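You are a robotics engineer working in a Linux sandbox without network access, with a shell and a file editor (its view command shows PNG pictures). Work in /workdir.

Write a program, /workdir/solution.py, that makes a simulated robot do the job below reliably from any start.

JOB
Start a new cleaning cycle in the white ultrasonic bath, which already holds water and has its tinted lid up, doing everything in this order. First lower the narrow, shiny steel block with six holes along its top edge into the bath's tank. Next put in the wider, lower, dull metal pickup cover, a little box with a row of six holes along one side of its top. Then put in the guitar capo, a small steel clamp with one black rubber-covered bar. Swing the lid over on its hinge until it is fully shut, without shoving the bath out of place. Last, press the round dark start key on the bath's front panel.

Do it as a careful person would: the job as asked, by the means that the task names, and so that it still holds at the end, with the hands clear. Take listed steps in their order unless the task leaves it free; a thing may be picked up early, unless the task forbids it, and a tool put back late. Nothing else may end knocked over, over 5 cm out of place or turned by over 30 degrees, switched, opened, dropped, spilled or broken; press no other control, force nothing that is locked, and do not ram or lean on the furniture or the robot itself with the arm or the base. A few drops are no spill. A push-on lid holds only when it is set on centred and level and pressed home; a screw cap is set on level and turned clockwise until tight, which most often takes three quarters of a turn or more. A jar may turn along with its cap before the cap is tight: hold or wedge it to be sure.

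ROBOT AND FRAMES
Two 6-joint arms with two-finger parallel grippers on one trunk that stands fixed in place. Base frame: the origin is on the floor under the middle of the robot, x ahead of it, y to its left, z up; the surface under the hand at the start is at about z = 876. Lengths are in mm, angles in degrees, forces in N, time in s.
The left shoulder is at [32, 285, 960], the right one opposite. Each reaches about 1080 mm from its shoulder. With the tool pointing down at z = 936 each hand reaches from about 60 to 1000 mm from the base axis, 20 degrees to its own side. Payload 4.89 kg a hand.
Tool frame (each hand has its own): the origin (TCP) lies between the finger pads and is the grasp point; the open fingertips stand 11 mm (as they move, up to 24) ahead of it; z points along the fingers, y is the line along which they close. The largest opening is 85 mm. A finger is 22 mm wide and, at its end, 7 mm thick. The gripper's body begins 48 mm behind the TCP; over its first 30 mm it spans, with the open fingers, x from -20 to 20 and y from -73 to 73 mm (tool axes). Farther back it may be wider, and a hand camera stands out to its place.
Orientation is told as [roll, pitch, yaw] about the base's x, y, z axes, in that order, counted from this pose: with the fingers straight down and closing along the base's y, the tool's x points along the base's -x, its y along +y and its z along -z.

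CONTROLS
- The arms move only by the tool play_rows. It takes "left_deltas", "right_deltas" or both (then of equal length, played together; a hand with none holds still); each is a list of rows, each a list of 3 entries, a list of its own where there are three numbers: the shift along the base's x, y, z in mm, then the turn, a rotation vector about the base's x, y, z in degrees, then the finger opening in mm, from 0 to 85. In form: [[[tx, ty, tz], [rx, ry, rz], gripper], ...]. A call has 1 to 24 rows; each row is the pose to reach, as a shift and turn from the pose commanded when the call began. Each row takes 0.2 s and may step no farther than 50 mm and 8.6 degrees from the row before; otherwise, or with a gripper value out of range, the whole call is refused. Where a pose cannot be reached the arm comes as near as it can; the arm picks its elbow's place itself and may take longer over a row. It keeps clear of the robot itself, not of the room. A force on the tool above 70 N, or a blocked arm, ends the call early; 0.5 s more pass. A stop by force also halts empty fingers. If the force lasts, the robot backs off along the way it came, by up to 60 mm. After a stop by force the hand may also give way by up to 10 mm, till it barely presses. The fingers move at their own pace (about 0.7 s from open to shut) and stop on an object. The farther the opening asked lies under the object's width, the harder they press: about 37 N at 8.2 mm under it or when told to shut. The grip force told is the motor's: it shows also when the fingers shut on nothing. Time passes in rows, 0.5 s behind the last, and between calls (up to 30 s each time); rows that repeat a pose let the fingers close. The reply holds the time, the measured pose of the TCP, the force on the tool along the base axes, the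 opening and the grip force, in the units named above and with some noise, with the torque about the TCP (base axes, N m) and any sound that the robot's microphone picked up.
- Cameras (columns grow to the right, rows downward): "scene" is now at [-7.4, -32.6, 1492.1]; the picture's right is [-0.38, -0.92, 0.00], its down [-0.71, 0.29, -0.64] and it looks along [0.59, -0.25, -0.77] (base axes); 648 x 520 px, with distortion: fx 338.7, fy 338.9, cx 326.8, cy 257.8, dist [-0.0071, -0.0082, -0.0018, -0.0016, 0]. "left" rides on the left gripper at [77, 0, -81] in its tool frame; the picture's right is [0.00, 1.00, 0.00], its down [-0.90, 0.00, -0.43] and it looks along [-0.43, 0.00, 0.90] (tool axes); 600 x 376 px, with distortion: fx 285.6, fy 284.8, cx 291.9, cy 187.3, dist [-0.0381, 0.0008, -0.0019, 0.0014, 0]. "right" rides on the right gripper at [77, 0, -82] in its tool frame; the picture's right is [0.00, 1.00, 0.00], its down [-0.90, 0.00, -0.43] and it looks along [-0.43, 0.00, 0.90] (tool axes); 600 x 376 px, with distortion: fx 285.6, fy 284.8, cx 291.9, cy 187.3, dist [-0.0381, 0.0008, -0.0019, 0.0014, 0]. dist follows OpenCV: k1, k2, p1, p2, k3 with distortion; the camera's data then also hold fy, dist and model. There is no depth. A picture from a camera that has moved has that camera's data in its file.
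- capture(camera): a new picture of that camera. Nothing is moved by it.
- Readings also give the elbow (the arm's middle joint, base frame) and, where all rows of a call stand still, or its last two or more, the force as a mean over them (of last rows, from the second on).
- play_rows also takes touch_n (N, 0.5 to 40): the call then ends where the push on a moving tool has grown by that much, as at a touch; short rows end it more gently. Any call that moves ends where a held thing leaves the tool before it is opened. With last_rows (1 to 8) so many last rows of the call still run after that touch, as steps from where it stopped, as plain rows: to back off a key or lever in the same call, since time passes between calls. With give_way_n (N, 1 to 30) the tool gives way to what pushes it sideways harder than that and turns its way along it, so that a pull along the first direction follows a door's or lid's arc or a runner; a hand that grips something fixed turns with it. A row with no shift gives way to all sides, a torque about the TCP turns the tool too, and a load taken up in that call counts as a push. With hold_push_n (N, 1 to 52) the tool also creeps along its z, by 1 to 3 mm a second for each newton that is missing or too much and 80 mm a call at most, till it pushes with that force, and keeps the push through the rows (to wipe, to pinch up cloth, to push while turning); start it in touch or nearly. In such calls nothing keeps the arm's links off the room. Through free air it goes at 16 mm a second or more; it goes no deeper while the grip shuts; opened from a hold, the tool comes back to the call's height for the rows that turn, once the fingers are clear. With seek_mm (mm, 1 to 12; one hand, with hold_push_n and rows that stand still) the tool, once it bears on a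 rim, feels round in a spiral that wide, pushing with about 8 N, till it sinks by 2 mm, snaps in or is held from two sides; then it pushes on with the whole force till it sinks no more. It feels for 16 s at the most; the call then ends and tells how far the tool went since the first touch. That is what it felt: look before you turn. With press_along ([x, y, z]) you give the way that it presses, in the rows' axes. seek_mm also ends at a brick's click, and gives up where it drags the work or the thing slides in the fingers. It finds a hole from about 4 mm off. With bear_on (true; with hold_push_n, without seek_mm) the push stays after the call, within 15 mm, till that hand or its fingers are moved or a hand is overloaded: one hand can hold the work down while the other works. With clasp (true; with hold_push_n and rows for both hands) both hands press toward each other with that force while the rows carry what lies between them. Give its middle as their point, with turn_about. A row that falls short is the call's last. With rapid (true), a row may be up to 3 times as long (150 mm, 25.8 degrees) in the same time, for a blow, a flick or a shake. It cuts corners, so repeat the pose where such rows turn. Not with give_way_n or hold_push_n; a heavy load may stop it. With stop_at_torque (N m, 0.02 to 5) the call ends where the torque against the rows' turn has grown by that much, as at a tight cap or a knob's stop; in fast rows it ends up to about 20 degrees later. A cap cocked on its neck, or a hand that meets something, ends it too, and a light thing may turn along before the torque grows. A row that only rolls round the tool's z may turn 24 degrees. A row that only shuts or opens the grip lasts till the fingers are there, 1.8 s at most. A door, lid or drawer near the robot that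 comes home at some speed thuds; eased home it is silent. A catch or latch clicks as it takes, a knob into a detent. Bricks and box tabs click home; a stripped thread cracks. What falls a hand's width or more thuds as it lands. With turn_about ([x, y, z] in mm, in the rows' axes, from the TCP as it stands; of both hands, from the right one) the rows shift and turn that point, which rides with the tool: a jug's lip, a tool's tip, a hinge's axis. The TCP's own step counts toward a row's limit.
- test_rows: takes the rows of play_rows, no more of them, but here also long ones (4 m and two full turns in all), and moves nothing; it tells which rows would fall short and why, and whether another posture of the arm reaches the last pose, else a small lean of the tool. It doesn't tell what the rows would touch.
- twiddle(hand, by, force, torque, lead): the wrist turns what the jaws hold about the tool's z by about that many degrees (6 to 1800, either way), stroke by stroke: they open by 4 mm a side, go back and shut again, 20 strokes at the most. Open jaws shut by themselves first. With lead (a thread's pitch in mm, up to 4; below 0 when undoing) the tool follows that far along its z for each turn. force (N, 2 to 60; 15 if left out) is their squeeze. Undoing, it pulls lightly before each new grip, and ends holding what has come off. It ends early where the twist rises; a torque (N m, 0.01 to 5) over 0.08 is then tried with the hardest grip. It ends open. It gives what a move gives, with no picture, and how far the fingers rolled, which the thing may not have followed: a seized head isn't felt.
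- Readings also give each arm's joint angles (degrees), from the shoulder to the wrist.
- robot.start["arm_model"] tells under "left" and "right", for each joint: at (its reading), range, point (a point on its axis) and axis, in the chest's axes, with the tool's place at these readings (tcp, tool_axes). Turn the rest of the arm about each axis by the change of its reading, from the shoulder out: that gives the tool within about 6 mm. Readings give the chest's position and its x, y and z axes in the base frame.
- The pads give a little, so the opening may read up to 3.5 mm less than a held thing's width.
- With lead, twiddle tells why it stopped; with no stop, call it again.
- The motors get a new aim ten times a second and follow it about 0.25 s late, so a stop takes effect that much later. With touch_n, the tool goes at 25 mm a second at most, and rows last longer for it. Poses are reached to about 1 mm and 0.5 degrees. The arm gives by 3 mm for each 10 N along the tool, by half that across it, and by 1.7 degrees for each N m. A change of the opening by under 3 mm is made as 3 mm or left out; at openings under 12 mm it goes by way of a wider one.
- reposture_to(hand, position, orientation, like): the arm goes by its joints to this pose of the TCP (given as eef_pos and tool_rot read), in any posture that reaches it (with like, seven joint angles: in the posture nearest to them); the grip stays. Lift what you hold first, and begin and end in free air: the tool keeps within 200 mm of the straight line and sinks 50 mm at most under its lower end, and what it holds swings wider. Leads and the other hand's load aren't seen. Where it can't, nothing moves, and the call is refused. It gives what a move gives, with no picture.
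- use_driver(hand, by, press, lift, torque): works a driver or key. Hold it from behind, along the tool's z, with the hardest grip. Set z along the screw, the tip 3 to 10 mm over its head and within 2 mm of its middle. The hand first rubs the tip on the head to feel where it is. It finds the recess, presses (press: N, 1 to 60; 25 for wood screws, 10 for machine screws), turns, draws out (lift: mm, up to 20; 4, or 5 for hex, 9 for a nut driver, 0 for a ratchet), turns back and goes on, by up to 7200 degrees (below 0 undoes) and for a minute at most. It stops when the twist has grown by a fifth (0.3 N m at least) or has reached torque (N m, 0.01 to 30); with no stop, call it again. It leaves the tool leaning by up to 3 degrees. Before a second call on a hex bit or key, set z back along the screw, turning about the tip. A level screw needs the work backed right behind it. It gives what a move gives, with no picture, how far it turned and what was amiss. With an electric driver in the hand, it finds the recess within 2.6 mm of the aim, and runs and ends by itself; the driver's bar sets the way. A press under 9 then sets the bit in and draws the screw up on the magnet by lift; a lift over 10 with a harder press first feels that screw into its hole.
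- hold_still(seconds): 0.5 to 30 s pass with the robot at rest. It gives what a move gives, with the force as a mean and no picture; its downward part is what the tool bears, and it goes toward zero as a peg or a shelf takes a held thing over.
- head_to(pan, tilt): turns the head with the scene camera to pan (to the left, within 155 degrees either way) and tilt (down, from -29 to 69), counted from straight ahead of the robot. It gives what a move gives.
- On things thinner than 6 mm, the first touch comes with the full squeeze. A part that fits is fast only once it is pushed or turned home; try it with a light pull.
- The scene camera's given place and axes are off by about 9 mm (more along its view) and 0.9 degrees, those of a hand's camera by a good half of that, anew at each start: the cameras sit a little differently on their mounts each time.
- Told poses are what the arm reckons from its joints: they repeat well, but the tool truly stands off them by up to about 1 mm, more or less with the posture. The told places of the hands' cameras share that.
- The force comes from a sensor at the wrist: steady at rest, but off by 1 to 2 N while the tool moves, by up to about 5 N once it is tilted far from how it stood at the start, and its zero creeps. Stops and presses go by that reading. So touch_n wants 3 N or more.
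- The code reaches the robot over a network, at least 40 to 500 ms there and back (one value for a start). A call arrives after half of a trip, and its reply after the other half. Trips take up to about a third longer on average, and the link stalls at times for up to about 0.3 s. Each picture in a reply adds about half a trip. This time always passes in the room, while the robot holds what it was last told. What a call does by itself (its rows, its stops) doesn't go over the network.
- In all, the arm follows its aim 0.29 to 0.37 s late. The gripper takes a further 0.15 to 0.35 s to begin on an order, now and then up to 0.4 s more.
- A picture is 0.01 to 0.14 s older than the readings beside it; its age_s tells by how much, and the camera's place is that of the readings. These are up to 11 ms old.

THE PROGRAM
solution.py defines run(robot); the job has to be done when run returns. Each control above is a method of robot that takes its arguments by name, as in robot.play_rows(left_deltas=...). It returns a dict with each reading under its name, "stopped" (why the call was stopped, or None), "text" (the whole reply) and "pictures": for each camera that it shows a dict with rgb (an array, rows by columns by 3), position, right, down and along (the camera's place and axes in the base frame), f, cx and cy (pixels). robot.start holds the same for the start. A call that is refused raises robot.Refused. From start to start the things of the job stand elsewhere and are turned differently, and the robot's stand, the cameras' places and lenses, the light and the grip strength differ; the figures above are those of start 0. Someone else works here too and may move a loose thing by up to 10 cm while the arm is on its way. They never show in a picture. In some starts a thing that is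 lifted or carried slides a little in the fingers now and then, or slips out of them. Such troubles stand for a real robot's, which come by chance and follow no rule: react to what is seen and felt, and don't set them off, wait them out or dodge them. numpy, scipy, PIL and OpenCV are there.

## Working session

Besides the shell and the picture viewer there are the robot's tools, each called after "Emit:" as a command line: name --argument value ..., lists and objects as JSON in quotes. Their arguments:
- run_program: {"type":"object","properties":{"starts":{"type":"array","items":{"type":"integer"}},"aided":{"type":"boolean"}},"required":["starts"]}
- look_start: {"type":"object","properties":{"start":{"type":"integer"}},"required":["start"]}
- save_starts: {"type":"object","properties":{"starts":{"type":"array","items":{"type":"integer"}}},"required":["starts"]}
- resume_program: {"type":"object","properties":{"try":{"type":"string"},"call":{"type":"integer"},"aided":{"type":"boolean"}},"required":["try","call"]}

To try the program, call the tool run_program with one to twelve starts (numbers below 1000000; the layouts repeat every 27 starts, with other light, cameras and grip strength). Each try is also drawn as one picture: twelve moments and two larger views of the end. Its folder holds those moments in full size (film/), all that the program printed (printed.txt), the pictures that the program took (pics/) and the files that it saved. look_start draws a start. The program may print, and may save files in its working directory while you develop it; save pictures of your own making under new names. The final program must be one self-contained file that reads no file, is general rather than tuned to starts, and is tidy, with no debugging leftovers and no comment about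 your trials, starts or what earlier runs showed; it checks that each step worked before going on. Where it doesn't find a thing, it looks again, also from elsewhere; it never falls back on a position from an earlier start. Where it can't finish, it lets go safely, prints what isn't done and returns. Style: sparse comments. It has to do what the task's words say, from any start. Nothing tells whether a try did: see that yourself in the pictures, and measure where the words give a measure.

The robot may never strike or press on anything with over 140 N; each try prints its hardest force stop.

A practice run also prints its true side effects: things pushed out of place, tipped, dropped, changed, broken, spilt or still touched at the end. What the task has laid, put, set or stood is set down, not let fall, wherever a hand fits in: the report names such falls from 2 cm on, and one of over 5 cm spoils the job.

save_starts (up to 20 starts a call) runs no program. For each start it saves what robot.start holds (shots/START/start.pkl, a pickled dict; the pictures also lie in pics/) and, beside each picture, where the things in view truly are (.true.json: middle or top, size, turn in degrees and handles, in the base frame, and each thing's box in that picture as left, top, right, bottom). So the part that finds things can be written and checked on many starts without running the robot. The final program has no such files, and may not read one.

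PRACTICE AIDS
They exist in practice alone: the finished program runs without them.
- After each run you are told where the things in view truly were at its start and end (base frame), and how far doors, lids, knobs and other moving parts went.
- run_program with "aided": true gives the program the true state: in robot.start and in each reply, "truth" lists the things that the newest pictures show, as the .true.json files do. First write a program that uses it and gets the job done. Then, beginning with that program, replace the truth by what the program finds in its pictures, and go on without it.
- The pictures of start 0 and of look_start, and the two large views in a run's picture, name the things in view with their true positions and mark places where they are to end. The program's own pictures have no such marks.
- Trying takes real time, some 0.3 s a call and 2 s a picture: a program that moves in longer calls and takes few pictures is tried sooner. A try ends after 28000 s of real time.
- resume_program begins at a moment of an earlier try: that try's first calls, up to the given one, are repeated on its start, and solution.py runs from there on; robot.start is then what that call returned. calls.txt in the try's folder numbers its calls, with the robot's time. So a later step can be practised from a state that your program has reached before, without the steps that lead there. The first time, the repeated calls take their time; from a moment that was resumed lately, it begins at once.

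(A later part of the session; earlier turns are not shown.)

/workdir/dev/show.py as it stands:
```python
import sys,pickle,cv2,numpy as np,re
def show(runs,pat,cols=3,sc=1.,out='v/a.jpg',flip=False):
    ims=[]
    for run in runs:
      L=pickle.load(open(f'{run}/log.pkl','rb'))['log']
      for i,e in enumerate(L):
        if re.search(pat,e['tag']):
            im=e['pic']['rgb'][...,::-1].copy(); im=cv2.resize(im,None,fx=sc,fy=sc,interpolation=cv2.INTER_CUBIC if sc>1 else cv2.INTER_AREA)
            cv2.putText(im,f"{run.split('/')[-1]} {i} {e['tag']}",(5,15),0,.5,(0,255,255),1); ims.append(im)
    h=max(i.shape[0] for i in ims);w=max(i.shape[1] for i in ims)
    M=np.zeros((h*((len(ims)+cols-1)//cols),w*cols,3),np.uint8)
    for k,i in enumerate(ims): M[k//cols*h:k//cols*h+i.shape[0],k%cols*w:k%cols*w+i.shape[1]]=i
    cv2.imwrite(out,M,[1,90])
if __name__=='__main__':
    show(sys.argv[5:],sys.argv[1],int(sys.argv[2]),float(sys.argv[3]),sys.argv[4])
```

```bash
cd /workdir && grep -v "room" runs/008_start108/trace.txt | cut -c1-210 | head -215 | tail -175
```

```text
#37 50.5 pick<fetch l [357.6, 132.2, 926.2] [0.1, -26.9, -57.7] F [-0.2, -0.2, -1.2] w 14.0 29.2 
#38 51.6 lift<fetch l [357.6, 132.2, 940.6] [0.1, -26.9, -57.7] F [-0.2, 0.0, -4.3] w 14.0 28.5 
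      TRUE tremolo block [361.0, 127.0, 909.0] -58.0 0
#39 53.0 lift<fetch l [357.6, 132.2, 990.9] [0.0, -26.8, -57.7] F [-0.9, 0.1, -4.6] w 14.0 28.7 
      TRUE tremolo block [361.0, 127.0, 959.0] -58.0 0
#40 57.5 lower<load l [804.5, 139.3, 1052.4] [-0.1, -27.3, -0.4] F [-1.2, -0.5, -4.2] w 14.0 28.8 
      TRUE tremolo block [811.0, 139.0, 1020.0] -1.0 1
#41 pic 11 sight_bath<lower
    find_bath (0.66 ([959.53  90.46 875.88] -0.36))
#42 60.3 lower<load l [954.1, 138.5, 1042.9] [0.0, -27.1, -0.4] F [-1.2, -0.1, -4.2] w 14.0 29.0 
      TRUE tremolo block [960.0, 138.0, 1011.0] -1.0 0
#43 pic 12 sight_bath<lower
      TRUE tremolo block [960.0, 138.0, 1010.0] -1.0 0
    find_bath (0.67 ([959.2   90.38 875.88] 0.04))
#44 61.6 lower<load l [953.4, 138.5, 1043.1] [0.0, -27.1, 0.2] F [-0.3, -0.1, -4.5] w 14.0 28.5 
      TRUE tremolo block [960.0, 139.0, 1011.0] 0.0 0
#45 64.7 lower<load l [954.0, 138.4, 985.2] [0.0, -27.1, 0.1] F [-0.5, -0.5, -3.4] w 14.0 28.6 
      TRUE tremolo block [960.0, 138.0, 953.0] 0.0 0
#46 67.2 lower<load l [952.8, 138.1, 975.3] [0.0, -27.0, 0.1] F [-0.6, -0.4, -3.2] w 14.0 28.8 stopped in row 10 (left hand): the force on the tool changed by as much as was asked; the commanded pose now lies o
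      TRUE tremolo block [959.0, 138.0, 943.0] 0.0 0
#47 68.9 lower<load l [952.9, 138.2, 975.3] [0.0, -27.0, 0.1] F [-0.6, -0.3, -1.6] w 18.4 0.1 
#48 70.5 lower<load l [952.9, 138.5, 1019.1] [0.0, -27.0, 0.2] F [-0.6, 0.2, -2.4] w 18.4 0.1 
#49 72.6 overview<load l [839.2, 90.2, 1155.9] [-0.2, -44.9, 0.1] F [-0.7, 0.0, -3.1] w 85.2 0.0 
#50 pic 13 overview<load
#51 74.6 recover l [739.3, 90.1, 1155.0] [0.0, -44.7, -0.1] F [-0.6, -0.1, -2.7] w 85.2 0.1 
   test least_lean<tank_lean left hand would fall short: row 3, 4 (row 3: joint 3 at its end (1 is at the shoulder); short by 43.0 mm and 0
   test least_lean<tank_lean left hand would fall short: row 3 (row 3: joint 3 at its end (1 is at the shoulder); short by 17.0 mm and 0.0 
    least_lean 27
#56 78.1 inspect<fetch l [506.0, -83.0, 1130.6] [-0.1, -0.2, 0.0] F [0.1, -0.1, 0.1] w 85.2 0.0 
#57 pic 14 inspect<fetch
#58 79.5 inspect<fetch l [550.5, -57.8, 1129.8] [0.1, 0.3, 0.0] F [-0.3, -0.5, -0.8] w 85.2 0.0 
#59 pic 15 inspect<fetch
#60 81.0 inspect<fetch l [506.2, -33.2, 1129.7] [-0.1, -0.2, 0.1] F [0.1, 0.1, -0.6] w 85.2 0.0 
#61 pic 16 inspect<fetch
    find_part (pickup cover [511.92 -57.97 874.42] -119.96 (70 38 18) False)
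    plan (((0 0) 0 38 7 18.0 6.0) True 27)
#63 90.2 pick<fetch l [509.3, -61.9, 961.0] [0.3, -27.1, 59.8] F [-0.4, -0.3, -0.4] w 56.4 0.0 
#64 pic 17 pick<fetch
    find_part (pickup cover [511.26 -58.05 875.14] -120.07 (70 38 18) False)
#65 91.3 pick<fetch l [508.8, -62.7, 961.1] [0.3, -27.1, 59.8] F [-0.4, 0.0, -0.3] w 56.4 0.0 
#66 94.2 pick<fetch l [508.2, -62.3, 906.5] [-0.1, -26.8, 60.1] F [-0.7, -0.3, -0.1] w 56.4 0.0 
      TRUE pickup cover [495.0, 22.0, 885.0] -127.0 0
#67 96.3 pick<fetch l [508.2, -62.3, 906.6] [-0.2, -26.8, 60.1] F [-0.6, -0.2, 0.0] w 0.0 23.4 
#68 98.4 pick<fetch l [508.2, -62.3, 906.6] [-0.2, -26.8, 60.1] F [-0.6, -0.3, -0.2] w 56.8 0.0 
!!! TROUBLE the grip on the pickup cover missed
#69 101.3 recover l [508.0, -62.3, 1036.1] [-0.2, -26.7, 60.1] F [-0.4, 0.0, -1.4] w 56.8 0.1 
   test least_lean<tank_lean left hand would fall short: row 4 (row 4: joint 3 at its end (1 is at the shoulder); short by 42.0 mm and 0.0 
   test least_lean<tank_lean left hand would fall short: row 4 (row 4: joint 3 at its end (1 is at the shoulder); short by 11.0 mm and 0.0 
    least_lean 27
#74 105.2 inspect<fetch l [505.1, -83.1, 1129.5] [0.0, 0.0, -0.1] F [-0.4, 0.2, -0.6] w 85.2 0.2 
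#75 pic 18 inspect<fetch
#76 106.6 inspect<fetch l [550.1, -58.2, 1129.6] [0.0, 0.0, -0.1] F [-0.8, 0.0, -0.1] w 85.2 0.0 
#77 pic 19 inspect<fetch
#78 108.1 inspect<fetch l [504.2, -32.9, 1130.3] [0.0, 0.0, 0.4] F [-0.1, -0.4, -0.7] w 85.2 0.1 
#79 pic 20 inspect<fetch
    find_part (pickup cover [493.63  23.42 874.35] -127.29 (70 38 18) False)
#81 110.4 inspect<fetch l [486.6, -2.2, 1129.9] [0.1, 0.0, -0.1] F [0.0, -0.1, -0.5] w 85.2 0.0 
#82 pic 21 inspect<fetch
#83 111.8 inspect<fetch l [531.8, 23.7, 1129.6] [0.0, 0.1, -0.1] F [-0.1, 0.0, -0.3] w 85.2 0.1 
#84 pic 22 inspect<fetch
#85 113.3 inspect<fetch l [486.3, 48.6, 1130.3] [-0.1, -0.2, -0.1] F [-0.1, -0.4, -0.1] w 85.2 0.1 
#86 pic 23 inspect<fetch
    find_part (pickup cover [493.68  23.25 873.84] -127.3 (70 38 18) False)
    plan (((0 0) 0 38 7 18.0 6.0) True 27)
#88 122.2 pick<fetch l [491.2, 18.7, 960.6] [-0.2, -27.0, 52.8] F [-0.7, 0.6, -0.3] w 56.4 0.2 
#89 pic 24 pick<fetch
    find_part (pickup cover [493.23  23.12 875.19] -127.49 (70 38 18) False)
#90 123.2 pick<fetch l [490.2, 19.2, 960.7] [-0.2, -26.9, 52.8] F [-0.4, 0.2, -0.8] w 56.4 0.0 
#91 126.4 pick<fetch l [489.8, 19.1, 905.6] [0.3, -26.8, 52.1] F [-0.4, -0.1, -0.3] w 56.4 0.1 
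#92 128.7 pick<fetch l [489.8, 19.0, 905.6] [0.3, -26.8, 52.1] F [-0.5, 0.0, -0.4] w 38.0 29.0 
      TRUE pickup cover [493.0, 24.0, 885.0] -128.0 0
#93 129.8 lift<fetch l [489.3, 19.3, 920.4] [0.3, -26.8, 52.1] F [-0.4, 0.3, -1.2] w 38.0 28.3 
      TRUE pickup cover [493.0, 24.0, 900.0] -128.0 0
#94 131.2 lift<fetch l [489.5, 18.9, 970.0] [0.4, -26.8, 52.1] F [-0.5, 0.0, -1.9] w 38.0 28.7 
      TRUE pickup cover [493.0, 23.0, 950.0] -128.0 0
#95 134.6 lower<load l [803.7, 78.4, 1032.6] [0.0, -27.3, -0.1] F [-1.1, 0.0, -1.9] w 27.2 0.1 stopped in row 15 (left hand): the held thing left the tool; the commanded pose is now the measured one heard: thud
      TRUE pickup cover [791.0, 70.0, 887.0] -179.0 2
!!! TROUBLE the left hand was held up: stopped in row 15 (left hand): the held thing left the tool; the commanded pose is now the measured one
!!! TROUBLE the pickup cover slipped out
#96 136.2 recover l [739.4, 78.2, 1032.7] [0.0, -27.4, 0.0] F [-0.6, 0.2, -1.5] w 0.0 22.6 
      TRUE pickup cover [792.0, 70.0, 885.0] -177.0 0
   test least_lean<tank_lean left hand would fall short: row 3, 4 (row 3: joint 3 at its end (1 is at the shoulder); short by 43.0 mm and 0
   test least_lean<tank_lean left hand would fall short: row 3 (row 3: joint 3 at its end (1 is at the shoulder); short by 19.0 mm and 0.0 
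    least_lean 27
   test inspect<fetch left hand would fall short: row 2, 4, 5 (row 2: the arm is stretched; short by 4.0 mm and 1.0 degrees; another
#102 138.7 inspect<fetch l [735.7, 54.1, 1147.3] [0.1, -12.0, 0.0] F [-0.4, 0.1, -1.6] w 85.2 0.0 
#103 pic 25 inspect<fetch
#104 140.1 inspect<fetch l [780.3, 77.9, 1147.4] [0.0, -12.0, 0.0] F [-1.0, -0.1, -1.0] w 85.2 0.1 
#105 pic 26 inspect<fetch
#106 141.6 inspect<fetch l [735.6, 103.8, 1148.3] [0.0, -12.0, 0.0] F [-0.3, -0.5, -1.1] w 85.2 0.0 
#107 pic 27 inspect<fetch
    find_part (pickup cover [791.14  71.5  874.59] -177.28 (70 38 18) False)
    plan (((0 0) 0 38 7 18.0 6.0) True 27)
#109 149.3 pick<fetch l [785.9, 71.0, 961.0] [0.1, -26.8, 2.4] F [-0.8, 0.0, -1.5] w 56.4 0.1 
#110 pic 28 pick<fetch
    find_part (pickup cover [790.7   71.14 874.97] -177.3 (70 38 18) False)
#111 152.3 pick<fetch l [785.5, 70.3, 907.0] [-0.1, -27.2, 3.1] F [-0.9, 0.1, -1.5] w 56.4 0.0 
#112 154.0 pick<fetch l [785.1, 70.4, 907.1] [-0.2, -27.2, 3.1] F [-0.9, -0.3, -1.4] w 38.0 28.6 
      TRUE pickup cover [791.0, 71.0, 885.0] -177.0 0
#113 155.2 lift<fetch l [785.2, 70.8, 921.7] [-0.2, -27.2, 3.1] F [-0.8, 0.2, -2.9] w 38.0 28.6 
      TRUE pickup cover [792.0, 71.0, 900.0] -177.0 0
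#114 157.3 lift<fetch l [785.0, 70.9, 1045.3] [-0.2, -27.2, 3.1] F [-1.0, 0.2, -2.8] w 38.0 28.1 
      TRUE pickup cover [791.0, 71.0, 1023.0] -177.0 0
#115 158.6 lower<load l [803.6, 78.2, 1032.9] [0.0, -27.0, -0.1] F [-0.9, 0.2, -2.0] w 38.0 28.8 
      TRUE pickup cover [810.0, 78.0, 1011.0] 180.0 0
#116 pic 29 sight_bath<lower
    find_bath (0.47 ([959.42  90.57 875.88] 0.09))
#117 161.4 lower<load l [954.1, 78.7, 1025.7] [0.0, -27.0, -0.1] F [-1.2, 0.0, -2.2] w 38.0 28.5 
      TRUE pickup cover [960.0, 79.0, 1004.0] 180.0 0
#118 pic 30 sight_bath<lower
      TRUE pickup cover [960.0, 79.0, 1003.0] 180.0 0
    find_bath (0.59 ([958.9   90.29 875.88] -0.4))
#119 162.5 lower<load l [953.1, 78.2, 1024.3] [0.0, -27.1, -0.1] F [-0.6, -0.1, -2.1] w 38.0 28.5 
      TRUE pickup cover [959.0, 78.0, 1002.0] 180.0 0
#120 165.7 lower<load l [953.3, 78.4, 966.0] [0.2, -26.6, -0.7] F [-1.0, -0.1, -1.6] w 38.0 28.7 
      TRUE pickup cover [959.0, 78.0, 944.0] 179.0 1
#121 168.2 lower<load l [953.1, 78.1, 956.2] [0.0, -27.1, -0.6] F [-0.8, 0.3, -0.6] w 38.0 28.7 stopped in row 10 (left hand): the force on the tool changed by as much as was asked; the commanded pose now lies 
      TRUE pickup cover [959.0, 78.0, 934.0] 179.0 0
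      TRUE bath lid [1012.0, 90.0, 1052.0] 74.9
#122 170.0 lower<load l [953.1, 78.1, 956.2] [0.0, -27.1, -0.6] F [-0.7, 0.0, -1.2] w 43.2 0.0 
#123 171.3 nudge<lower l [953.0, 78.4, 976.9] [0.0, -27.1, -0.6] F [-0.8, 0.1, -2.3] w 43.2 0.1 
      TRUE bath lid [1012.0, 90.0, 1052.0] 74.8
#124 173.2 nudge<lower l [952.9, 78.3, 976.6] [0.0, -27.1, -0.4] F [-0.8, 0.5, -2.5] w 0.0 22.5 
#125 176.3 nudge<lower l [952.0, 114.2, 956.6] [0.0, -27.1, -0.4] F [-1.0, 0.0, -1.7] w 0.0 22.4 
      TRUE pickup cover [959.0, 78.0, 935.0] 179.0 1
#126 179.5 nudge<lower l [951.1, 72.9, 956.8] [0.0, -27.1, -0.4] F [-0.6, 1.8, -1.2] w 0.0 22.2 stopped in row 12 (left hand): the force on the tool changed by as much as was asked; the commanded pose now lies 
      TRUE pickup cover [961.0, 42.0, 934.0] -176.0 0
#127 180.6 nudge<lower l [950.5, 79.2, 962.5] [0.0, -27.1, -0.4] F [-0.9, 0.1, -1.9] w 0.0 21.7 
      TRUE bath lid [1012.0, 90.0, 1052.0] 74.7
#128 182.3 lower<load l [950.1, 79.0, 1018.7] [0.0, -27.1, -0.4] F [-0.8, 0.2, -2.4] w 0.0 21.9 
#129 184.4 overview<load l [839.0, 91.3, 1155.9] [-0.1, -44.7, 0.0] F [-1.0, 0.6, -2.8] w 85.2 0.1 
#130 pic 31 overview<load
#131 186.5 recover l [739.5, 91.5, 1156.4] [-0.1, -44.8, -0.1] F [-0.6, 0.5, -2.7] w 85.2 0.2 
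   test least_lean<tank_lean left hand would fall short: row 3 (row 3: joint 3 at its end (1 is at the shoulder); short by 42.0 mm and 0.0 
   test least_lean<tank_lean left hand would fall short: row 3 (row 3: joint 3 at its end (1 is at the shoulder); short by 11.0 mm and 0.0 
    least_lean 27
#135 191.2 park<take l [360.0, 560.4, 1245.6] [-0.5, -0.2, -0.1] F [-0.5, 0.0, -0.5] w 85.2 0.1 
#137 193.4 take<search r [424.9, -429.4, 1150.7] [-0.3, 0.1, 0.1] F [-0.9, 0.2, -0.4] w 85.2 0.0 
#138 pic 32 take<search
#140 196.8 take<search r [385.3, -370.1, 1100.8] [0.0, 0.0, -70.1] F [-0.6, 0.4, -0.3] w 85.2 0.0 
#141 pic 33 take<search
#143 200.1 take<search r [484.8, -470.7, 1080.2] [0.1, 30.0, 0.2] F [-0.2, 0.6, -0.2] w 85.2 0.0 
#144 pic 34 take<search
#146 203.7 take<search r [424.9, -489.9, 1121.6] [0.0, -9.8, 70.0] F [0.0, 0.9, 0.1] w 85.2 0.2 
#147 pic 35 take<search
#149 206.6 take<search r [385.0, -410.1, 1080.7] [0.2, -25.3, 9.9] F [-0.8, -0.4, -1.1] w 85.2 0.1 
#150 pic 36 take<search
    calibrate ([ 6.67 -2.55 -0.57  0.16  0.23  0.5 ] 876.41)
#152 213.4 search<fetch r [370.7, -759.9, 1169.9] [0.0, 0.1, -0.1] F [-0.5, 0.9, -0.6] w 85.2 0.1 
#153 pic 37 search<fetch
    find_part (capo [ 471.62 -775.41  877.16] 46.09 (74 39 10) False)
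#155 217.2 inspect<fetch r [464.4, -799.8, 1129.7] [0.0, 0.1, -0.1] F [-1.0, -0.2, -0.2] w 85.2 0.1 
#156 pic 38 inspect<fetch
#157 218.7 inspect<fetch r [509.7, -775.5, 1129.5] [0.0, 0.1, -0.1] F [-0.5, 0.3, -0.1] w 85.2 0.0 
#158 pic 39 inspect<fetch
#159 220.1 inspect<fetch r [464.9, -750.7, 1130.7] [0.0, 0.0, -0.1] F [-0.2, -0.2, -0.2] w 85.2 0.1 
#160 pic 40 inspect<fetch
    find_part (capo [ 469.95 -775.28  879.6 ] 46.06 (74 39 10) False)
    plan (((-7 0) 0 39 1.5 18.0 6.0) False 0)
#163 230.5 free_spot<fetch r [385.6, -57.8, 1130.4] [0.0, -0.2, 0.4] F [-0.6, -0.1, -0.4] w 85.2 0.0 
#164 231.8 free_spot<fetch r [383.6, -25.3, 1130.5] [0.1, -0.2, -0.1] F [-0.4, 0.4, -0.7] w 85.2 0.0 
#165 pic 41 free_spot<fetch
#166 233.3 free_spot<fetch r [428.3, 0.2, 1128.9] [-0.1, 0.4, -0.1] F [-1.0, 0.1, -0.2] w 85.2 0.0 
#167 pic 42 free_spot<fetch
#168 234.8 free_spot<fetch r [383.1, 24.7, 1130.1] [0.1, -0.3, -0.1] F [-0.8, 0.4, -0.1] w 85.2 0.1 
#169 pic 43 free_spot<fetch
    free_spot [390.     0.   875.88]
#170 244.1 pick<fetch r [454.2, -679.6, 1130.4] [0.3, 0.0, 40.5] F [-0.6, 0.6, -0.2] w 57.2 0.0 
#171 246.8 pick<fetch r [465.5, -780.4, 958.5] [-0.1, 0.1, 46.1] F [-0.6, 0.9, -0.1] w 57.2 0.0 
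#172 pic 44 pick<fetch
    find_part (capo [ 470.18 -774.32  879.18] 46.22 (74 39 10) False)
#173 248.5 pick<fetch r [465.0, -779.2, 958.3] [-0.2, 0.1, 46.1] F [-0.8, 0.7, -0.3] w 57.2 0.0 
#174 251.4 pick<fetch r [465.2, -779.2, 907.6] [-0.2, 0.1, 46.1] F [-0.8, 0.3, 0.1] w 57.2 0.0 
#175 254.0 pick<fetch r [465.5, -779.3, 899.5] [0.0, -0.2, 46.4] F [-0.4, 0.7, 0.7] w 57.2 0.1 stopped in row 10 (right hand): the force on the tool changed by as much as was asked; the commanded pose now lies 
#176 254.9 pick<fetch r [465.8, -779.3, 903.5] [0.0, -0.3, 46.4] F [-0.4, 0.5, -0.1] w 57.2 0.0 
```

View /workdir/runs/008_start108/film.png

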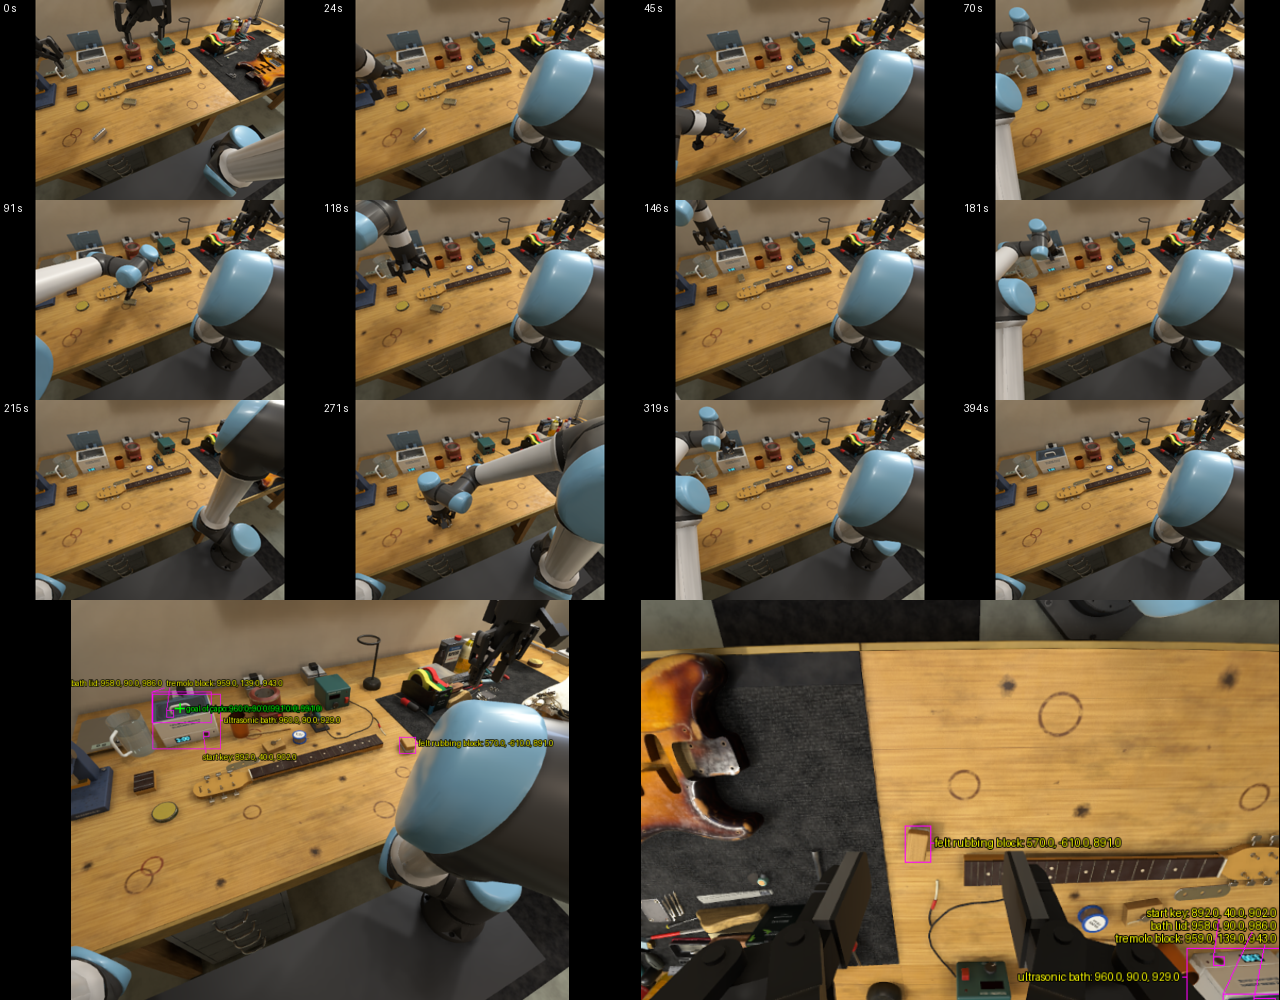

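```bash
cd /workdir && grep -v "room\|   test" runs/008_start108/trace.txt | cut -c1-170 | tail -n +204 | grep -v "inspect<fetch\|take<"
```

```text
#176 254.9 pick<fetch r [465.8, -779.3, 903.5] [0.0, -0.3, 46.4] F [-0.4, 0.5, -0.1] w 57.2 0.0 
#177 257.3 pick<fetch r [465.8, -779.3, 903.5] [0.0, -0.3, 46.4] F [-0.3, 0.3, 0.0] w 39.6 28.8 
#178 258.4 lift<fetch r [465.5, -779.2, 919.0] [0.0, -0.3, 46.4] F [-0.9, 0.8, -1.2] w 39.6 28.1 
      TRUE capo [472.0, -778.0, 901.0] 54.0 0
#179 259.7 lift<fetch r [465.5, -779.0, 977.2] [0.2, 0.0, 46.4] F [-0.5, 0.9, -0.9] w 39.6 28.6 
      TRUE capo [472.0, -778.0, 959.0] 54.0 0
#181 264.9 set_down<fetch r [401.6, -173.0, 977.1] [0.0, 0.0, 10.3] F [-0.6, 0.5, -1.1] w 39.6 28.5 
      TRUE capo [407.0, -176.0, 959.0] 18.0 0
#182 267.3 set_down<fetch r [382.8, -0.0, 933.9] [0.1, -0.1, -0.3] F [-0.8, 1.1, -0.9] w 39.6 28.4 
      TRUE capo [388.0, -4.0, 915.0] 7.0 0
#183 269.2 set_down<fetch r [384.0, -0.4, 908.0] [0.0, -0.1, 0.2] F [-0.5, 0.1, -0.4] w 39.6 28.5 
      TRUE capo [389.0, -4.0, 890.0] 8.0 0
#184 271.4 set_down<fetch r [383.5, -0.3, 899.7] [0.0, -0.1, 0.2] F [-0.5, 0.6, 0.7] w 39.6 28.4 stopped in row 8 (right hand): the force on the tool changed by as much a
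      TRUE capo [388.0, -4.0, 881.0] 8.0 0
#185 273.2 set_down<fetch r [383.5, -0.3, 899.7] [0.0, -0.1, 0.2] F [-0.4, 0.7, 0.0] w 55.6 0.0 
#186 274.7 set_down<fetch r [383.5, -0.1, 939.4] [0.0, -0.2, 0.2] F [-0.6, 0.6, -1.1] w 55.6 0.0 
#187 279.8 park<take r [360.9, -529.6, 1236.3] [-0.2, 0.1, -0.2] F [-0.4, 0.8, -0.1] w 55.6 0.1 
#188 280.7 park<take r [360.7, -559.6, 1247.0] [0.1, -0.1, -0.2] F [-0.6, 1.1, -0.6] w 55.6 0.1 
    find_part (capo [387.82   0.83 876.11] 0.17 (74 39 10) False)
    plan (((-7 0) 0 39 1.5 18.0 6.0) False 27)
#198 298.8 pick<fetch l [375.6, 0.2, 958.1] [0.1, -26.6, 0.0] F [-0.8, 0.4, -1.3] w 57.2 0.2 
#199 pic 48 pick<fetch
    find_part (capo [388.46   0.53 875.62] 0.02 (74 39 10) False)
#200 300.6 pick<fetch l [376.4, 1.3, 956.4] [-0.1, -27.0, 0.1] F [-1.0, 0.3, -1.1] w 57.2 0.0 
#201 301.5 pick<fetch l [375.7, 0.2, 957.8] [-0.1, -27.1, 0.1] F [-0.8, 0.1, -1.1] w 57.2 0.0 
#202 304.4 pick<fetch l [376.4, 0.2, 906.9] [-0.1, -27.1, 0.1] F [-0.4, -0.1, -1.2] w 57.2 0.1 
#203 306.9 pick<fetch l [376.3, 0.1, 898.5] [-0.1, -27.1, 0.1] F [-0.9, 0.4, -0.6] w 57.2 0.1 stopped in row 10 (left hand): the force on the tool changed by as much as w
#204 307.8 pick<fetch l [376.8, 1.1, 902.6] [-0.1, -27.0, 0.1] F [-0.7, 0.5, -1.8] w 57.2 0.0 
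#205 309.8 pick<fetch l [376.7, 1.0, 902.7] [0.1, -27.1, -0.2] F [-0.6, 0.2, -1.3] w 39.6 28.8 
      TRUE capo [388.0, -3.0, 881.0] 8.0 0
#206 310.9 lift<fetch l [376.9, 1.0, 917.8] [0.0, -27.1, -0.1] F [-1.0, 0.4, -2.6] w 39.6 29.0 
      TRUE capo [388.0, -3.0, 896.0] 8.0 0
#207 312.2 lift<fetch l [376.6, 1.2, 967.9] [0.2, -26.7, -0.3] F [-1.0, 0.6, -2.3] w 39.6 29.1 
      TRUE capo [388.0, -2.0, 946.0] 8.0 0
#208 316.1 lower<load l [797.0, 96.1, 1026.9] [0.1, -27.2, -0.2] F [-0.7, 0.6, -2.2] w 39.6 28.4 
      TRUE capo [809.0, 92.0, 1005.0] 8.0 0
#209 pic 49 sight_bath<lower
    find_bath (0.56 ([959.83  90.41 875.88] -0.39))
#210 318.9 lower<load l [947.4, 95.3, 1018.1] [0.1, -27.2, -0.7] F [-1.0, 0.3, -2.7] w 39.6 29.1 
      TRUE capo [959.0, 92.0, 996.0] 7.0 0
#211 pic 50 sight_bath<lower
    find_bath (0.51 ([958.87  90.66 875.88] -0.22))
#212 322.7 lower<load l [948.1, 95.9, 960.4] [-0.2, -27.0, -0.2] F [-0.7, 0.4, -1.7] w 39.6 29.0 
      TRUE capo [960.0, 92.0, 939.0] 8.0 0
#213 325.0 lower<load l [947.8, 96.0, 951.7] [-0.2, -27.0, -0.2] F [-0.8, 0.3, -0.8] w 39.6 29.2 stopped in row 9 (left hand): the force on the tool changed by as much as
      TRUE capo [959.0, 92.0, 930.0] 8.0 0
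      TRUE bath lid [1012.0, 90.0, 1052.0] 74.6
#214 326.6 lower<load l [947.4, 95.9, 952.6] [0.0, -26.9, -0.2] F [-0.2, -0.2, 0.9] w 43.6 0.1 
      TRUE tremolo block [959.0, 139.0, 943.0] -1.0 0
      TRUE pickup cover [961.0, 43.0, 934.0] -175.0 0
      TRUE capo [959.0, 93.0, 930.0] 8.0 0
      TRUE bath lid [1011.0, 90.0, 1052.0] 74.6
#215 328.5 lower<load l [947.4, 96.2, 1017.8] [0.0, -26.9, -0.2] F [-0.5, 0.2, -2.4] w 44.4 0.1 
#216 330.6 overview<load l [838.6, 90.8, 1155.9] [-0.2, -45.0, 0.0] F [-0.9, 0.5, -3.0] w 84.8 0.0 
#217 pic 51 overview<load
#218 332.8 recover l [739.7, 91.2, 1156.2] [-0.2, -45.0, 0.0] F [-0.9, 0.5, -3.0] w 84.8 0.1 
#219 334.3 overview<shut_lid l [838.5, 91.3, 1155.8] [-0.2, -44.9, 0.0] F [-1.3, 0.6, -2.8] w 84.8 0.1 
#220 pic 52 overview<shut_lid
    find_bath (0.95 ([959.7   90.8  875.88] -0.18))
    lid_angle (0.69 73.5)
    least_lean 45
#222 337.1 shut_lid l [838.5, 91.4, 1155.7] [-0.2, -44.9, 0.0] F [-1.4, 0.5, -2.7] w 0.0 17.8 
#223 340.4 shut_lid l [1018.5, 148.2, 1128.2] [0.5, -45.0, -0.4] F [-1.2, 0.5, -2.4] w 0.0 18.4 
#224 345.5 shut_lid l [911.4, 148.7, 1057.0] [0.0, -45.1, -0.5] F [-0.9, 0.3, -2.4] w 0.0 18.0  heard: thud
      TRUE bath lid [958.0, 90.0, 986.0] -0.0
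#225 347.2 shut_lid l [902.9, 149.4, 1028.7] [0.0, -45.1, 0.0] F [-1.3, 0.6, -2.2] w 0.0 18.7 
#226 351.1 shut_lid l [902.0, 149.0, 1013.0] [0.0, -45.1, 0.0] F [-0.6, 0.6, -0.9] w 0.0 19.3 stopped in row 17 (left hand): the force on the tool changed by as much as w
#227 352.4 shut_lid l [901.8, 149.1, 1042.7] [0.0, -45.0, 0.0] F [-0.9, 0.8, -3.2] w 0.0 18.2 
#228 354.0 shut_lid l [849.5, 91.2, 1076.0] [-0.2, -29.7, -0.2] F [-0.4, 0.6, -1.8] w 84.8 0.1 
#229 pic 53 shut_lid
    find_bath (0.67 ([959.02  91.26 875.88] 0.14))
    lid_angle (0.8 -0.5)
#230 356.5 recover l [739.7, 90.9, 1076.0] [-0.3, -29.8, -0.3] F [-0.6, 0.5, -1.7] w 84.8 0.0 
#231 358.0 press_key l [798.7, 70.9, 1026.2] [0.2, -34.9, 0.0] F [-1.1, 0.4, -1.5] w 84.8 0.0 
#232 pic 54 sight_bath<press_key
    find_bath (0.68 ([958.94  90.57 875.88] -0.37))
#233 360.4 press_key l [798.7, 71.0, 1026.1] [0.2, -34.9, 0.0] F [-1.1, 0.8, -1.9] w 0.0 23.1 
#234 363.1 press_key l [840.1, 40.8, 914.7] [0.1, -35.2, -12.2] F [-0.7, 0.6, -1.8] w 0.0 23.4 
#235 364.1 press_key l [841.7, 41.3, 913.8] [-0.4, -35.1, -12.3] F [-0.8, 0.4, -1.9] w 0.0 22.7 
#236 365.0 press_key l [840.3, 40.8, 914.8] [0.1, -35.2, -12.7] F [-1.0, 0.7, -2.3] w 0.0 23.0 
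#237 367.5 press_key l [860.4, 41.2, 914.9] [0.2, -34.8, -12.3] F [-1.3, 0.7, -1.9] w 0.0 23.6 
#238 368.8 press_key l [860.3, 41.0, 913.5] [0.2, -34.8, -12.3] F [-1.1, 0.6, -2.0] w 0.0 23.3 
#239 370.1 press_key l [862.0, 41.0, 914.8] [-0.3, -35.1, -12.5] F [-0.9, 0.4, -2.4] w 0.0 23.5 
#240 371.5 press_key l [862.2, 40.9, 914.3] [-0.3, -35.1, -12.0] F [-0.9, 0.6, -2.1] w 0.0 23.9 
#241 372.8 press_key l [862.8, 40.4, 914.2] [0.4, -34.7, -12.4] F [-0.9, 0.5, -2.1] w 0.0 23.8 
#242 374.1 press_key l [863.3, 41.4, 914.5] [-0.2, -35.0, -12.4] F [-0.7, 0.7, -2.0] w 0.0 23.5 
#243 375.4 press_key l [864.2, 41.2, 914.4] [-0.2, -35.0, -12.4] F [-1.0, 0.6, -2.2] w 0.0 23.6 
#244 376.7 press_key l [864.2, 41.1, 914.4] [0.4, -35.1, -12.8] F [-1.0, 0.4, -2.1] w 0.0 23.6 
#245 378.1 press_key l [865.2, 40.8, 914.5] [-0.2, -35.0, -11.9] F [-1.0, 0.5, -2.1] w 0.0 23.2 
#246 379.4 press_key l [866.6, 41.5, 914.1] [-0.2, -35.0, -12.4] F [-1.1, 0.6, -1.9] w 0.0 23.2 
#247 380.7 press_key l [866.0, 40.4, 914.4] [0.4, -35.1, -12.8] F [-1.0, 0.7, -2.1] w 0.0 23.3 
#248 382.1 press_key l [866.6, 41.2, 914.6] [-0.2, -35.0, -11.9] F [-1.4, 0.4, -1.9] w 0.0 23.7 
#249 383.4 press_key l [867.8, 40.8, 914.6] [-0.2, -34.9, -12.4] F [-2.1, 1.3, -2.0] w 0.0 23.1  heard: click
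      TRUE start key [892.0, 40.0, 902.0] 0.6
#250 384.8 press_key l [868.3, 40.4, 914.4] [0.4, -35.0, -12.7] F [-2.5, 1.4, -2.5] w 0.0 24.0 
      TRUE start key [893.0, 40.0, 902.0] 1.1
#251 388.7 press_key l [758.9, 92.2, 1075.4] [-0.1, -29.9, -0.1] F [-0.6, 0.3, -1.7] w 0.0 23.4 
      TRUE start key [892.0, 40.0, 902.0] -0.0
#252 394.2 park<leave l [360.0, 559.5, 1246.0] [0.0, -0.6, -0.3] F [0.2, 0.2, -0.1] w 85.2 0.1 
```

```bash
cd /workdir && grep -v "   test" runs/008_start111/trace.txt | cut -c1-170 | awk '/search<fetch/{f=1} f' | grep -v "inspect<fetch\|take<\|free_spot<" | head -120
```

```text
#104 152.2 search<fetch r [371.0, -759.7, 1169.9] [-0.1, 0.4, 0.1] F [-0.6, 0.1, -0.3] w 85.2 0.1 
#105 pic 26 search<fetch
    find_part (capo [ 623.29 -842.73  887.74] -96.95 (74 39 10) False)
    find_part (capo [ 627.86 -843.56  882.82] -97.32 (74 39 10) False)
    room (1.65 1.65)
    room (1.54 1.82)
    room (1.72 1.8)
    room (1.67 1.67)
    room (1.65 1.65)
    room (1.6 1.6)
    room (1.58 1.58)
    room (1.52 1.56)
    room (3.44 3.44)
    room (1.8 1.8)
    room (1.79 1.79)
    room (2.02 2.02)
    room (3.44 3.44)
    room (3.93 12.15)
    room (3.74 22.58)
    room (3.83 25.42)
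    plan None
#113 168.3 park<take r [360.2, -559.8, 1244.6] [-0.3, 0.0, 0.0] F [0.3, -0.5, -0.7] w 85.2 0.1 
#119 171.9 search<inspect r [590.7, -760.3, 1170.0] [-0.2, 0.2, 0.0] F [0.0, 0.0, 0.1] w 85.2 0.1 
#120 pic 30 search<inspect
    find_part (capo [ 628.13 -843.1   882.8 ] -97.32 (74 39 10) False)
    find_part (capo [ 628.28 -843.37  881.14] -97.2 (74 39 10) False)
    room (1.52 1.52)
    room (1.45 1.45)
    room (1.41 1.41)
    room (1.58 1.58)
    room (1.52 1.52)
    room (1.82 1.82)
    room (1.66 2.15)
    room (1.65 1.87)
    room (3.62 3.62)
    room (1.38 1.38)
    room (1.47 1.47)
    room (2.21 2.21)
    room (3.62 3.62)
    room (6.67 12.61)
    room (5.81 22.66)
    room (5.03 26.54)
    plan (((33 -13.9) -40 7.3 1.5 11 0) True 16)
    free_spot [390.    0.  875.7]
#137 203.8 pick<fetch r [550.0, -653.3, 1130.2] [0.5, -11.9, 32.2] F [-0.7, 0.7, -0.1] w 18.0 0.1 
#138 207.1 pick<fetch r [605.7, -878.8, 963.0] [-0.3, -15.9, 42.6] F [-0.4, 0.4, 0.0] w 18.0 0.1 
#139 pic 37 pick<fetch
    find_part None
!!! TROUBLE the capo is not where it was
#140 209.9 recover r [605.6, -878.7, 1035.5] [-0.4, -15.9, 42.6] F [-0.3, 0.5, -0.2] w 18.0 0.1 
    least_lean 23
    find_part (capo [ 628.2  -843.32  881.29] -97.41 (74 39 10) False)
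    room (1.67 1.99)
    room (1.51 1.51)
    room (1.82 1.82)
    room (1.43 1.43)
    room (1.67 1.99)
    room (1.58 2.01)
    room (1.53 1.73)
    room (1.57 1.95)
    room (3.78 3.78)
    room (2.23 2.23)
    room (1.98 1.98)
    room (2.12 2.12)
    room (3.78 3.78)
    room (6.61 13.63)
    room (5.88 23.71)
    room (5.24 24.96)
    plan (((33 -13.9) -40 7.3 1.5 11 0) True 16)
    free_spot [390.    0.  875.7]
#158 241.1 pick<fetch r [549.2, -652.8, 1130.3] [0.5, -12.1, 31.9] F [-0.9, 0.7, -0.8] w 18.0 0.0 
#159 244.3 pick<fetch r [605.6, -879.0, 962.7] [-0.2, -15.8, 42.9] F [-0.2, 0.6, 0.9] w 18.0 0.0 
#160 pic 44 pick<fetch
    find_part None
!!! TROUBLE the capo is not where it was
#161 247.1 recover r [605.2, -879.0, 1036.1] [-0.2, -15.8, 42.9] F [-1.0, 0.0, -0.1] w 18.0 0.1 
    least_lean 23
    find_part (capo [ 628.13 -843.49  882.  ] -97.27 (74 39 10) False)
    room (1.76 2.07)
    room (2.02 2.02)
    room (1.68 1.68)
    room (1.7 1.7)
    room (1.76 2.07)
    room (1.58 2.02)
    room (1.65 2.05)
    room (1.75 1.75)
    room (4.14 4.14)
    room (2.19 2.19)
    room (1.87 1.87)
    room (2.0 2.0)
    room (4.14 4.14)
    room (4.43 13.61)
    room (4.02 23.71)
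    room (4.02 25.32)
    plan (((33 -13.9) -40 7.3 1.5 11 0) True 16)
    free_spot [390.    0.  875.7]
#179 276.9 pick<fetch r [549.8, -653.3, 1130.6] [0.1, -11.9, 32.1] F [-0.8, 0.5, 0.3] w 18.5 0.0 
#180 280.1 pick<fetch r [605.1, -878.9, 963.9] [-0.2, -16.0, 42.6] F [-1.3, 0.9, 0.4] w 18.5 0.2 
#181 pic 51 pick<fetch
    find_part (capo [ 629.64 -842.52  879.28] -96.27 (74 39 10) False)
#182 281.8 pick<fetch r [607.8, -878.8, 964.3] [0.2, -15.8, 43.5] F [-0.5, 0.1, 0.2] w 18.5 0.0 
#183 282.6 pick<fetch r [606.5, -878.5, 964.5] [-0.3, -16.0, 44.1] F [-0.6, 0.5, -0.1] w 18.5 0.1 
#184 285.5 pick<fetch r [607.0, -878.5, 913.8] [0.0, -16.5, 43.5] F [-0.3, 0.7, 0.8] w 18.5 0.1 
#185 287.9 pick<fetch r [607.5, -878.7, 906.2] [0.2, -15.8, 43.5] F [-0.6, 0.4, 1.2] w 18.5 0.1 stopped in row 9 (right hand): the force on the tool changed by as much as
#186 288.7 pick<fetch r [607.3, -878.9, 907.8] [-0.2, -16.0, 44.0] F [-0.7, 0.3, 0.2] w 18.5 0.0 
#187 290.6 pick<fetch r [607.2, -878.9, 908.0] [-0.2, -16.0, 44.0] F [-1.1, 0.6, 0.2] w 6.0 20.7 
      TRUE capo [624.0, -844.0, 885.0] -89.0 0
#188 291.6 lift<fetch r [607.3, -878.8, 922.0] [-0.2, -16.0, 44.0] F [-1.0, 0.2, -0.7] w 6.0 20.7 
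      TRUE capo [624.0, -844.0, 899.0] -89.0 0
#189 293.6 lift<fetch r [606.7, -878.5, 1045.4] [0.3, -16.1, 43.8] F [-0.5, 0.4, -0.9] w 6.0 20.9 
      TRUE capo [624.0, -843.0, 1021.0] -89.0 2
#191 298.7 set_down<fetch r [433.1, -293.0, 1044.9] [-0.3, -16.2, 18.0] F [-0.6, 0.0, -0.3] w 6.0 20.8 
      TRUE capo [464.0, -269.0, 1021.0] -115.0 2
#192 302.2 set_down<fetch r [349.3, -14.4, 937.9] [0.2, -16.0, 4.9] F [-1.5, 0.1, -0.4] w 6.0 20.3 
      TRUE capo [385.0, 2.0, 914.0] -128.0 2
#193 304.0 set_down<fetch r [349.5, -13.6, 912.7] [0.1, -16.0, 4.9] F [-1.1, 0.3, 0.2] w 6.0 20.2 
      TRUE capo [385.0, 3.0, 888.0] -128.0 3
#194 306.1 set_down<fetch r [349.6, -14.0, 904.7] [-0.3, -15.8, 5.1] F [-1.0, 0.3, 0.4] w 6.0 20.7 stopped in row 8 (right hand): the force on the tool changed by as much
      TRUE capo [385.0, 3.0, 882.0] -128.0 0
#195 307.8 set_down<fetch r [349.6, -14.1, 904.8] [-0.3, -15.8, 5.1] F [-0.7, 0.5, 0.2] w 22.8 0.0 
```

```bash
cd /workdir && grep -v "   test" runs/008_start111/trace.txt | cut -c1-170 | awk '/#195/{f=1} f' | grep -v "inspect<fetch\|take<\|free_spot<\|press_key l" | head -70; python dev/show.py '^pick|^overview' 3 0.75 v/a.jpg runs/008_start111
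```

```text
#195 307.8 set_down<fetch r [349.6, -14.1, 904.8] [-0.3, -15.8, 5.1] F [-0.7, 0.5, 0.2] w 22.8 0.0 
      TRUE capo [385.0, 2.0, 881.0] -128.0 0
#196 309.2 set_down<fetch r [349.4, -14.1, 945.0] [-0.3, -15.8, 5.0] F [-1.1, 0.1, -0.7] w 22.8 0.1 
#197 314.0 park<take r [360.0, -559.8, 1246.2] [0.2, -0.3, -0.2] F [0.1, 0.3, 0.2] w 22.8 0.0 
    find_part (capo [387.18   1.   877.18] -135.2 (74 39 10) False)
    room (40 40)
    room (40 40)
    plan (((-7 0) 0 39 1.5 18.0 6.0) True 23)
#207 332.9 pick<fetch l [389.7, 3.7, 958.3] [-0.2, -22.7, 44.8] F [1.3, -0.2, -0.6] w 57.1 0.2 
#208 pic 55 pick<fetch
    find_part (capo [386.67  -0.03 877.79] -134.0 (74 39 10) False)
#209 334.5 pick<fetch l [389.3, 2.0, 958.5] [-0.1, -23.1, 46.3] F [1.6, 0.3, 0.0] w 57.1 0.0 
#210 337.3 pick<fetch l [389.6, 3.4, 908.2] [0.0, -23.1, 45.7] F [1.4, 0.2, -0.9] w 57.1 0.0 
#211 340.1 pick<fetch l [389.1, 2.4, 898.2] [0.0, -23.1, 45.8] F [1.0, 0.6, 0.6] w 57.1 0.0 stopped in row 11 (left hand): the force on the tool changed by as much as was
#212 341.0 pick<fetch l [388.6, 2.4, 902.4] [0.4, -22.9, 46.1] F [0.3, 0.7, 0.1] w 57.1 0.0 
#213 342.8 pick<fetch l [388.7, 2.4, 902.6] [0.5, -22.9, 46.1] F [0.2, 1.1, 0.0] w 39.6 22.0 
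      TRUE capo [384.0, 3.0, 881.0] -127.0 0
#214 343.9 lift<fetch l [388.4, 2.9, 917.4] [0.4, -22.9, 46.1] F [1.0, 0.6, -1.8] w 39.6 22.1 
      TRUE capo [383.0, 3.0, 894.0] -126.0 4
#215 345.1 lift<fetch l [388.6, 3.0, 967.4] [0.4, -22.9, 46.1] F [0.9, 0.2, -0.4] w 39.6 21.9 
      TRUE capo [383.0, 3.0, 944.0] -126.0 4
#216 348.9 lower<load l [763.2, 94.6, 1027.0] [0.0, -23.1, 0.3] F [-0.1, 1.0, -0.7] w 39.6 21.5 
      TRUE capo [760.0, 99.0, 1004.0] -172.0 4
#217 pic 56 sight_bath<lower
    find_bath (0.47 ([910.45  90.63 875.7 ] -0.11))
#218 351.6 lower<load l [913.5, 96.1, 1018.8] [-0.1, -23.1, -0.2] F [-0.6, 0.6, -1.1] w 39.6 21.6 
      TRUE capo [910.0, 100.0, 995.0] -173.0 4
#219 pic 57 sight_bath<lower
    find_bath (0.5 ([909.87  91.05 875.7 ] -0.05))
#220 352.6 lower<load l [912.8, 96.4, 1017.2] [0.1, -22.6, -0.3] F [-0.2, 0.6, -0.6] w 39.6 21.8 
      TRUE capo [909.0, 101.0, 994.0] -173.0 4
#221 353.5 lower<load l [913.3, 95.1, 1017.7] [-0.1, -23.1, 0.3] F [0.2, 0.9, -1.2] w 39.6 21.7 
      TRUE capo [910.0, 99.0, 994.0] -172.0 4
#222 356.5 lower<load l [913.5, 96.5, 960.0] [-0.1, -23.1, -0.2] F [0.2, 0.9, -0.4] w 39.6 21.8 
      TRUE capo [910.0, 100.0, 937.0] -173.0 4
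#223 358.6 lower<load l [912.2, 96.7, 952.7] [-0.1, -23.1, -0.2] F [0.3, 1.0, 0.8] w 39.6 21.5 stopped in row 8 (left hand): the force on the tool changed by as much as w
      TRUE capo [909.0, 101.0, 930.0] -173.0 1
      TRUE bath lid [962.0, 90.0, 1052.0] 74.6
#224 360.1 lower<load l [913.0, 96.9, 953.4] [-0.1, -23.1, -0.2] F [-0.1, 2.8, 1.2] w 43.9 0.0 
      TRUE tremolo block [910.0, 141.0, 943.0] 0.0 0
      TRUE capo [909.0, 101.0, 930.0] -173.0 0
#225 361.9 lower<load l [912.6, 96.2, 1017.6] [-0.1, -23.0, -0.2] F [0.2, 0.2, -0.8] w 44.4 0.0 
#226 364.2 overview<load l [789.3, 91.1, 1156.5] [-0.3, -44.9, 0.3] F [0.3, 2.0, -0.7] w 85.2 0.0 
#227 pic 58 overview<load
#228 366.1 recover l [690.4, 90.9, 1155.9] [-0.3, -45.0, 0.3] F [0.2, 1.7, -0.7] w 85.2 0.1 
#229 367.6 overview<shut_lid l [790.2, 91.3, 1155.9] [0.4, -44.9, -0.2] F [0.4, 1.8, -0.8] w 85.2 0.0 
#230 pic 59 overview<shut_lid
    find_bath (0.94 ([910.13  90.71 875.7 ] -0.11))
    lid_angle (0.74 74.0)
    least_lean 45
#232 369.8 shut_lid l [790.1, 91.3, 1156.1] [0.4, -45.0, -0.2] F [0.7, 1.5, -0.9] w 0.0 17.7 
#233 373.0 shut_lid l [969.4, 148.3, 1127.4] [-0.2, -44.8, -0.1] F [0.3, 2.1, -0.2] w 0.0 18.2 
#234 378.1 shut_lid l [862.8, 149.8, 1057.4] [-0.2, -44.9, 0.0] F [1.0, 1.7, -0.5] w 0.0 18.2  heard: thud
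      TRUE bath lid [908.0, 90.0, 986.0] -0.0
#235 379.7 shut_lid l [852.8, 148.2, 1028.6] [0.5, -45.1, -0.5] F [0.9, 1.3, -0.7] w 0.0 17.4 
#236 383.5 shut_lid l [852.1, 148.6, 1012.9] [0.5, -45.1, -0.5] F [-0.1, 1.9, -0.7] w 0.0 11.8 stopped in row 16 (left hand): the force on the tool changed by as much as 
#237 384.8 shut_lid l [852.4, 149.0, 1042.8] [-0.2, -45.0, 0.0] F [0.6, 1.6, -0.9] w 0.0 18.1 
#238 386.2 shut_lid l [799.6, 90.2, 1075.8] [0.1, -30.2, -0.2] F [0.6, 1.1, -1.4] w 85.2 0.1 
#239 pic 60 shut_lid
    find_bath (0.67 ([909.75  90.99 875.7 ] -0.07))
    lid_angle (0.83 0.0)
#240 388.6 recover l [690.2, 90.1, 1075.4] [0.1, -30.3, -0.2] F [0.0, 1.3, -1.0] w 85.2 0.0 
#242 pic 61 sight_bath<press_key
    find_bath (0.74 ([910.37  91.02 875.7 ] -0.16))
      TRUE start key [842.0, 40.0, 902.0] 0.1
      TRUE start key [843.0, 40.0, 902.0] 1.3
      TRUE start key [843.0, 40.0, 902.0] 1.0
      TRUE start key [842.0, 40.0, 902.0] -0.0
#258 416.0 recover l [691.0, 91.6, 1076.3] [0.2, -30.2, -0.4] F [0.6, 1.4, -0.6] w 0.0 18.1 
#259 421.5 park<leave l [359.2, 559.9, 1246.0] [-0.1, -0.2, 0.1] F [0.6, 0.1, 0.9] w 85.2 0.0 
```

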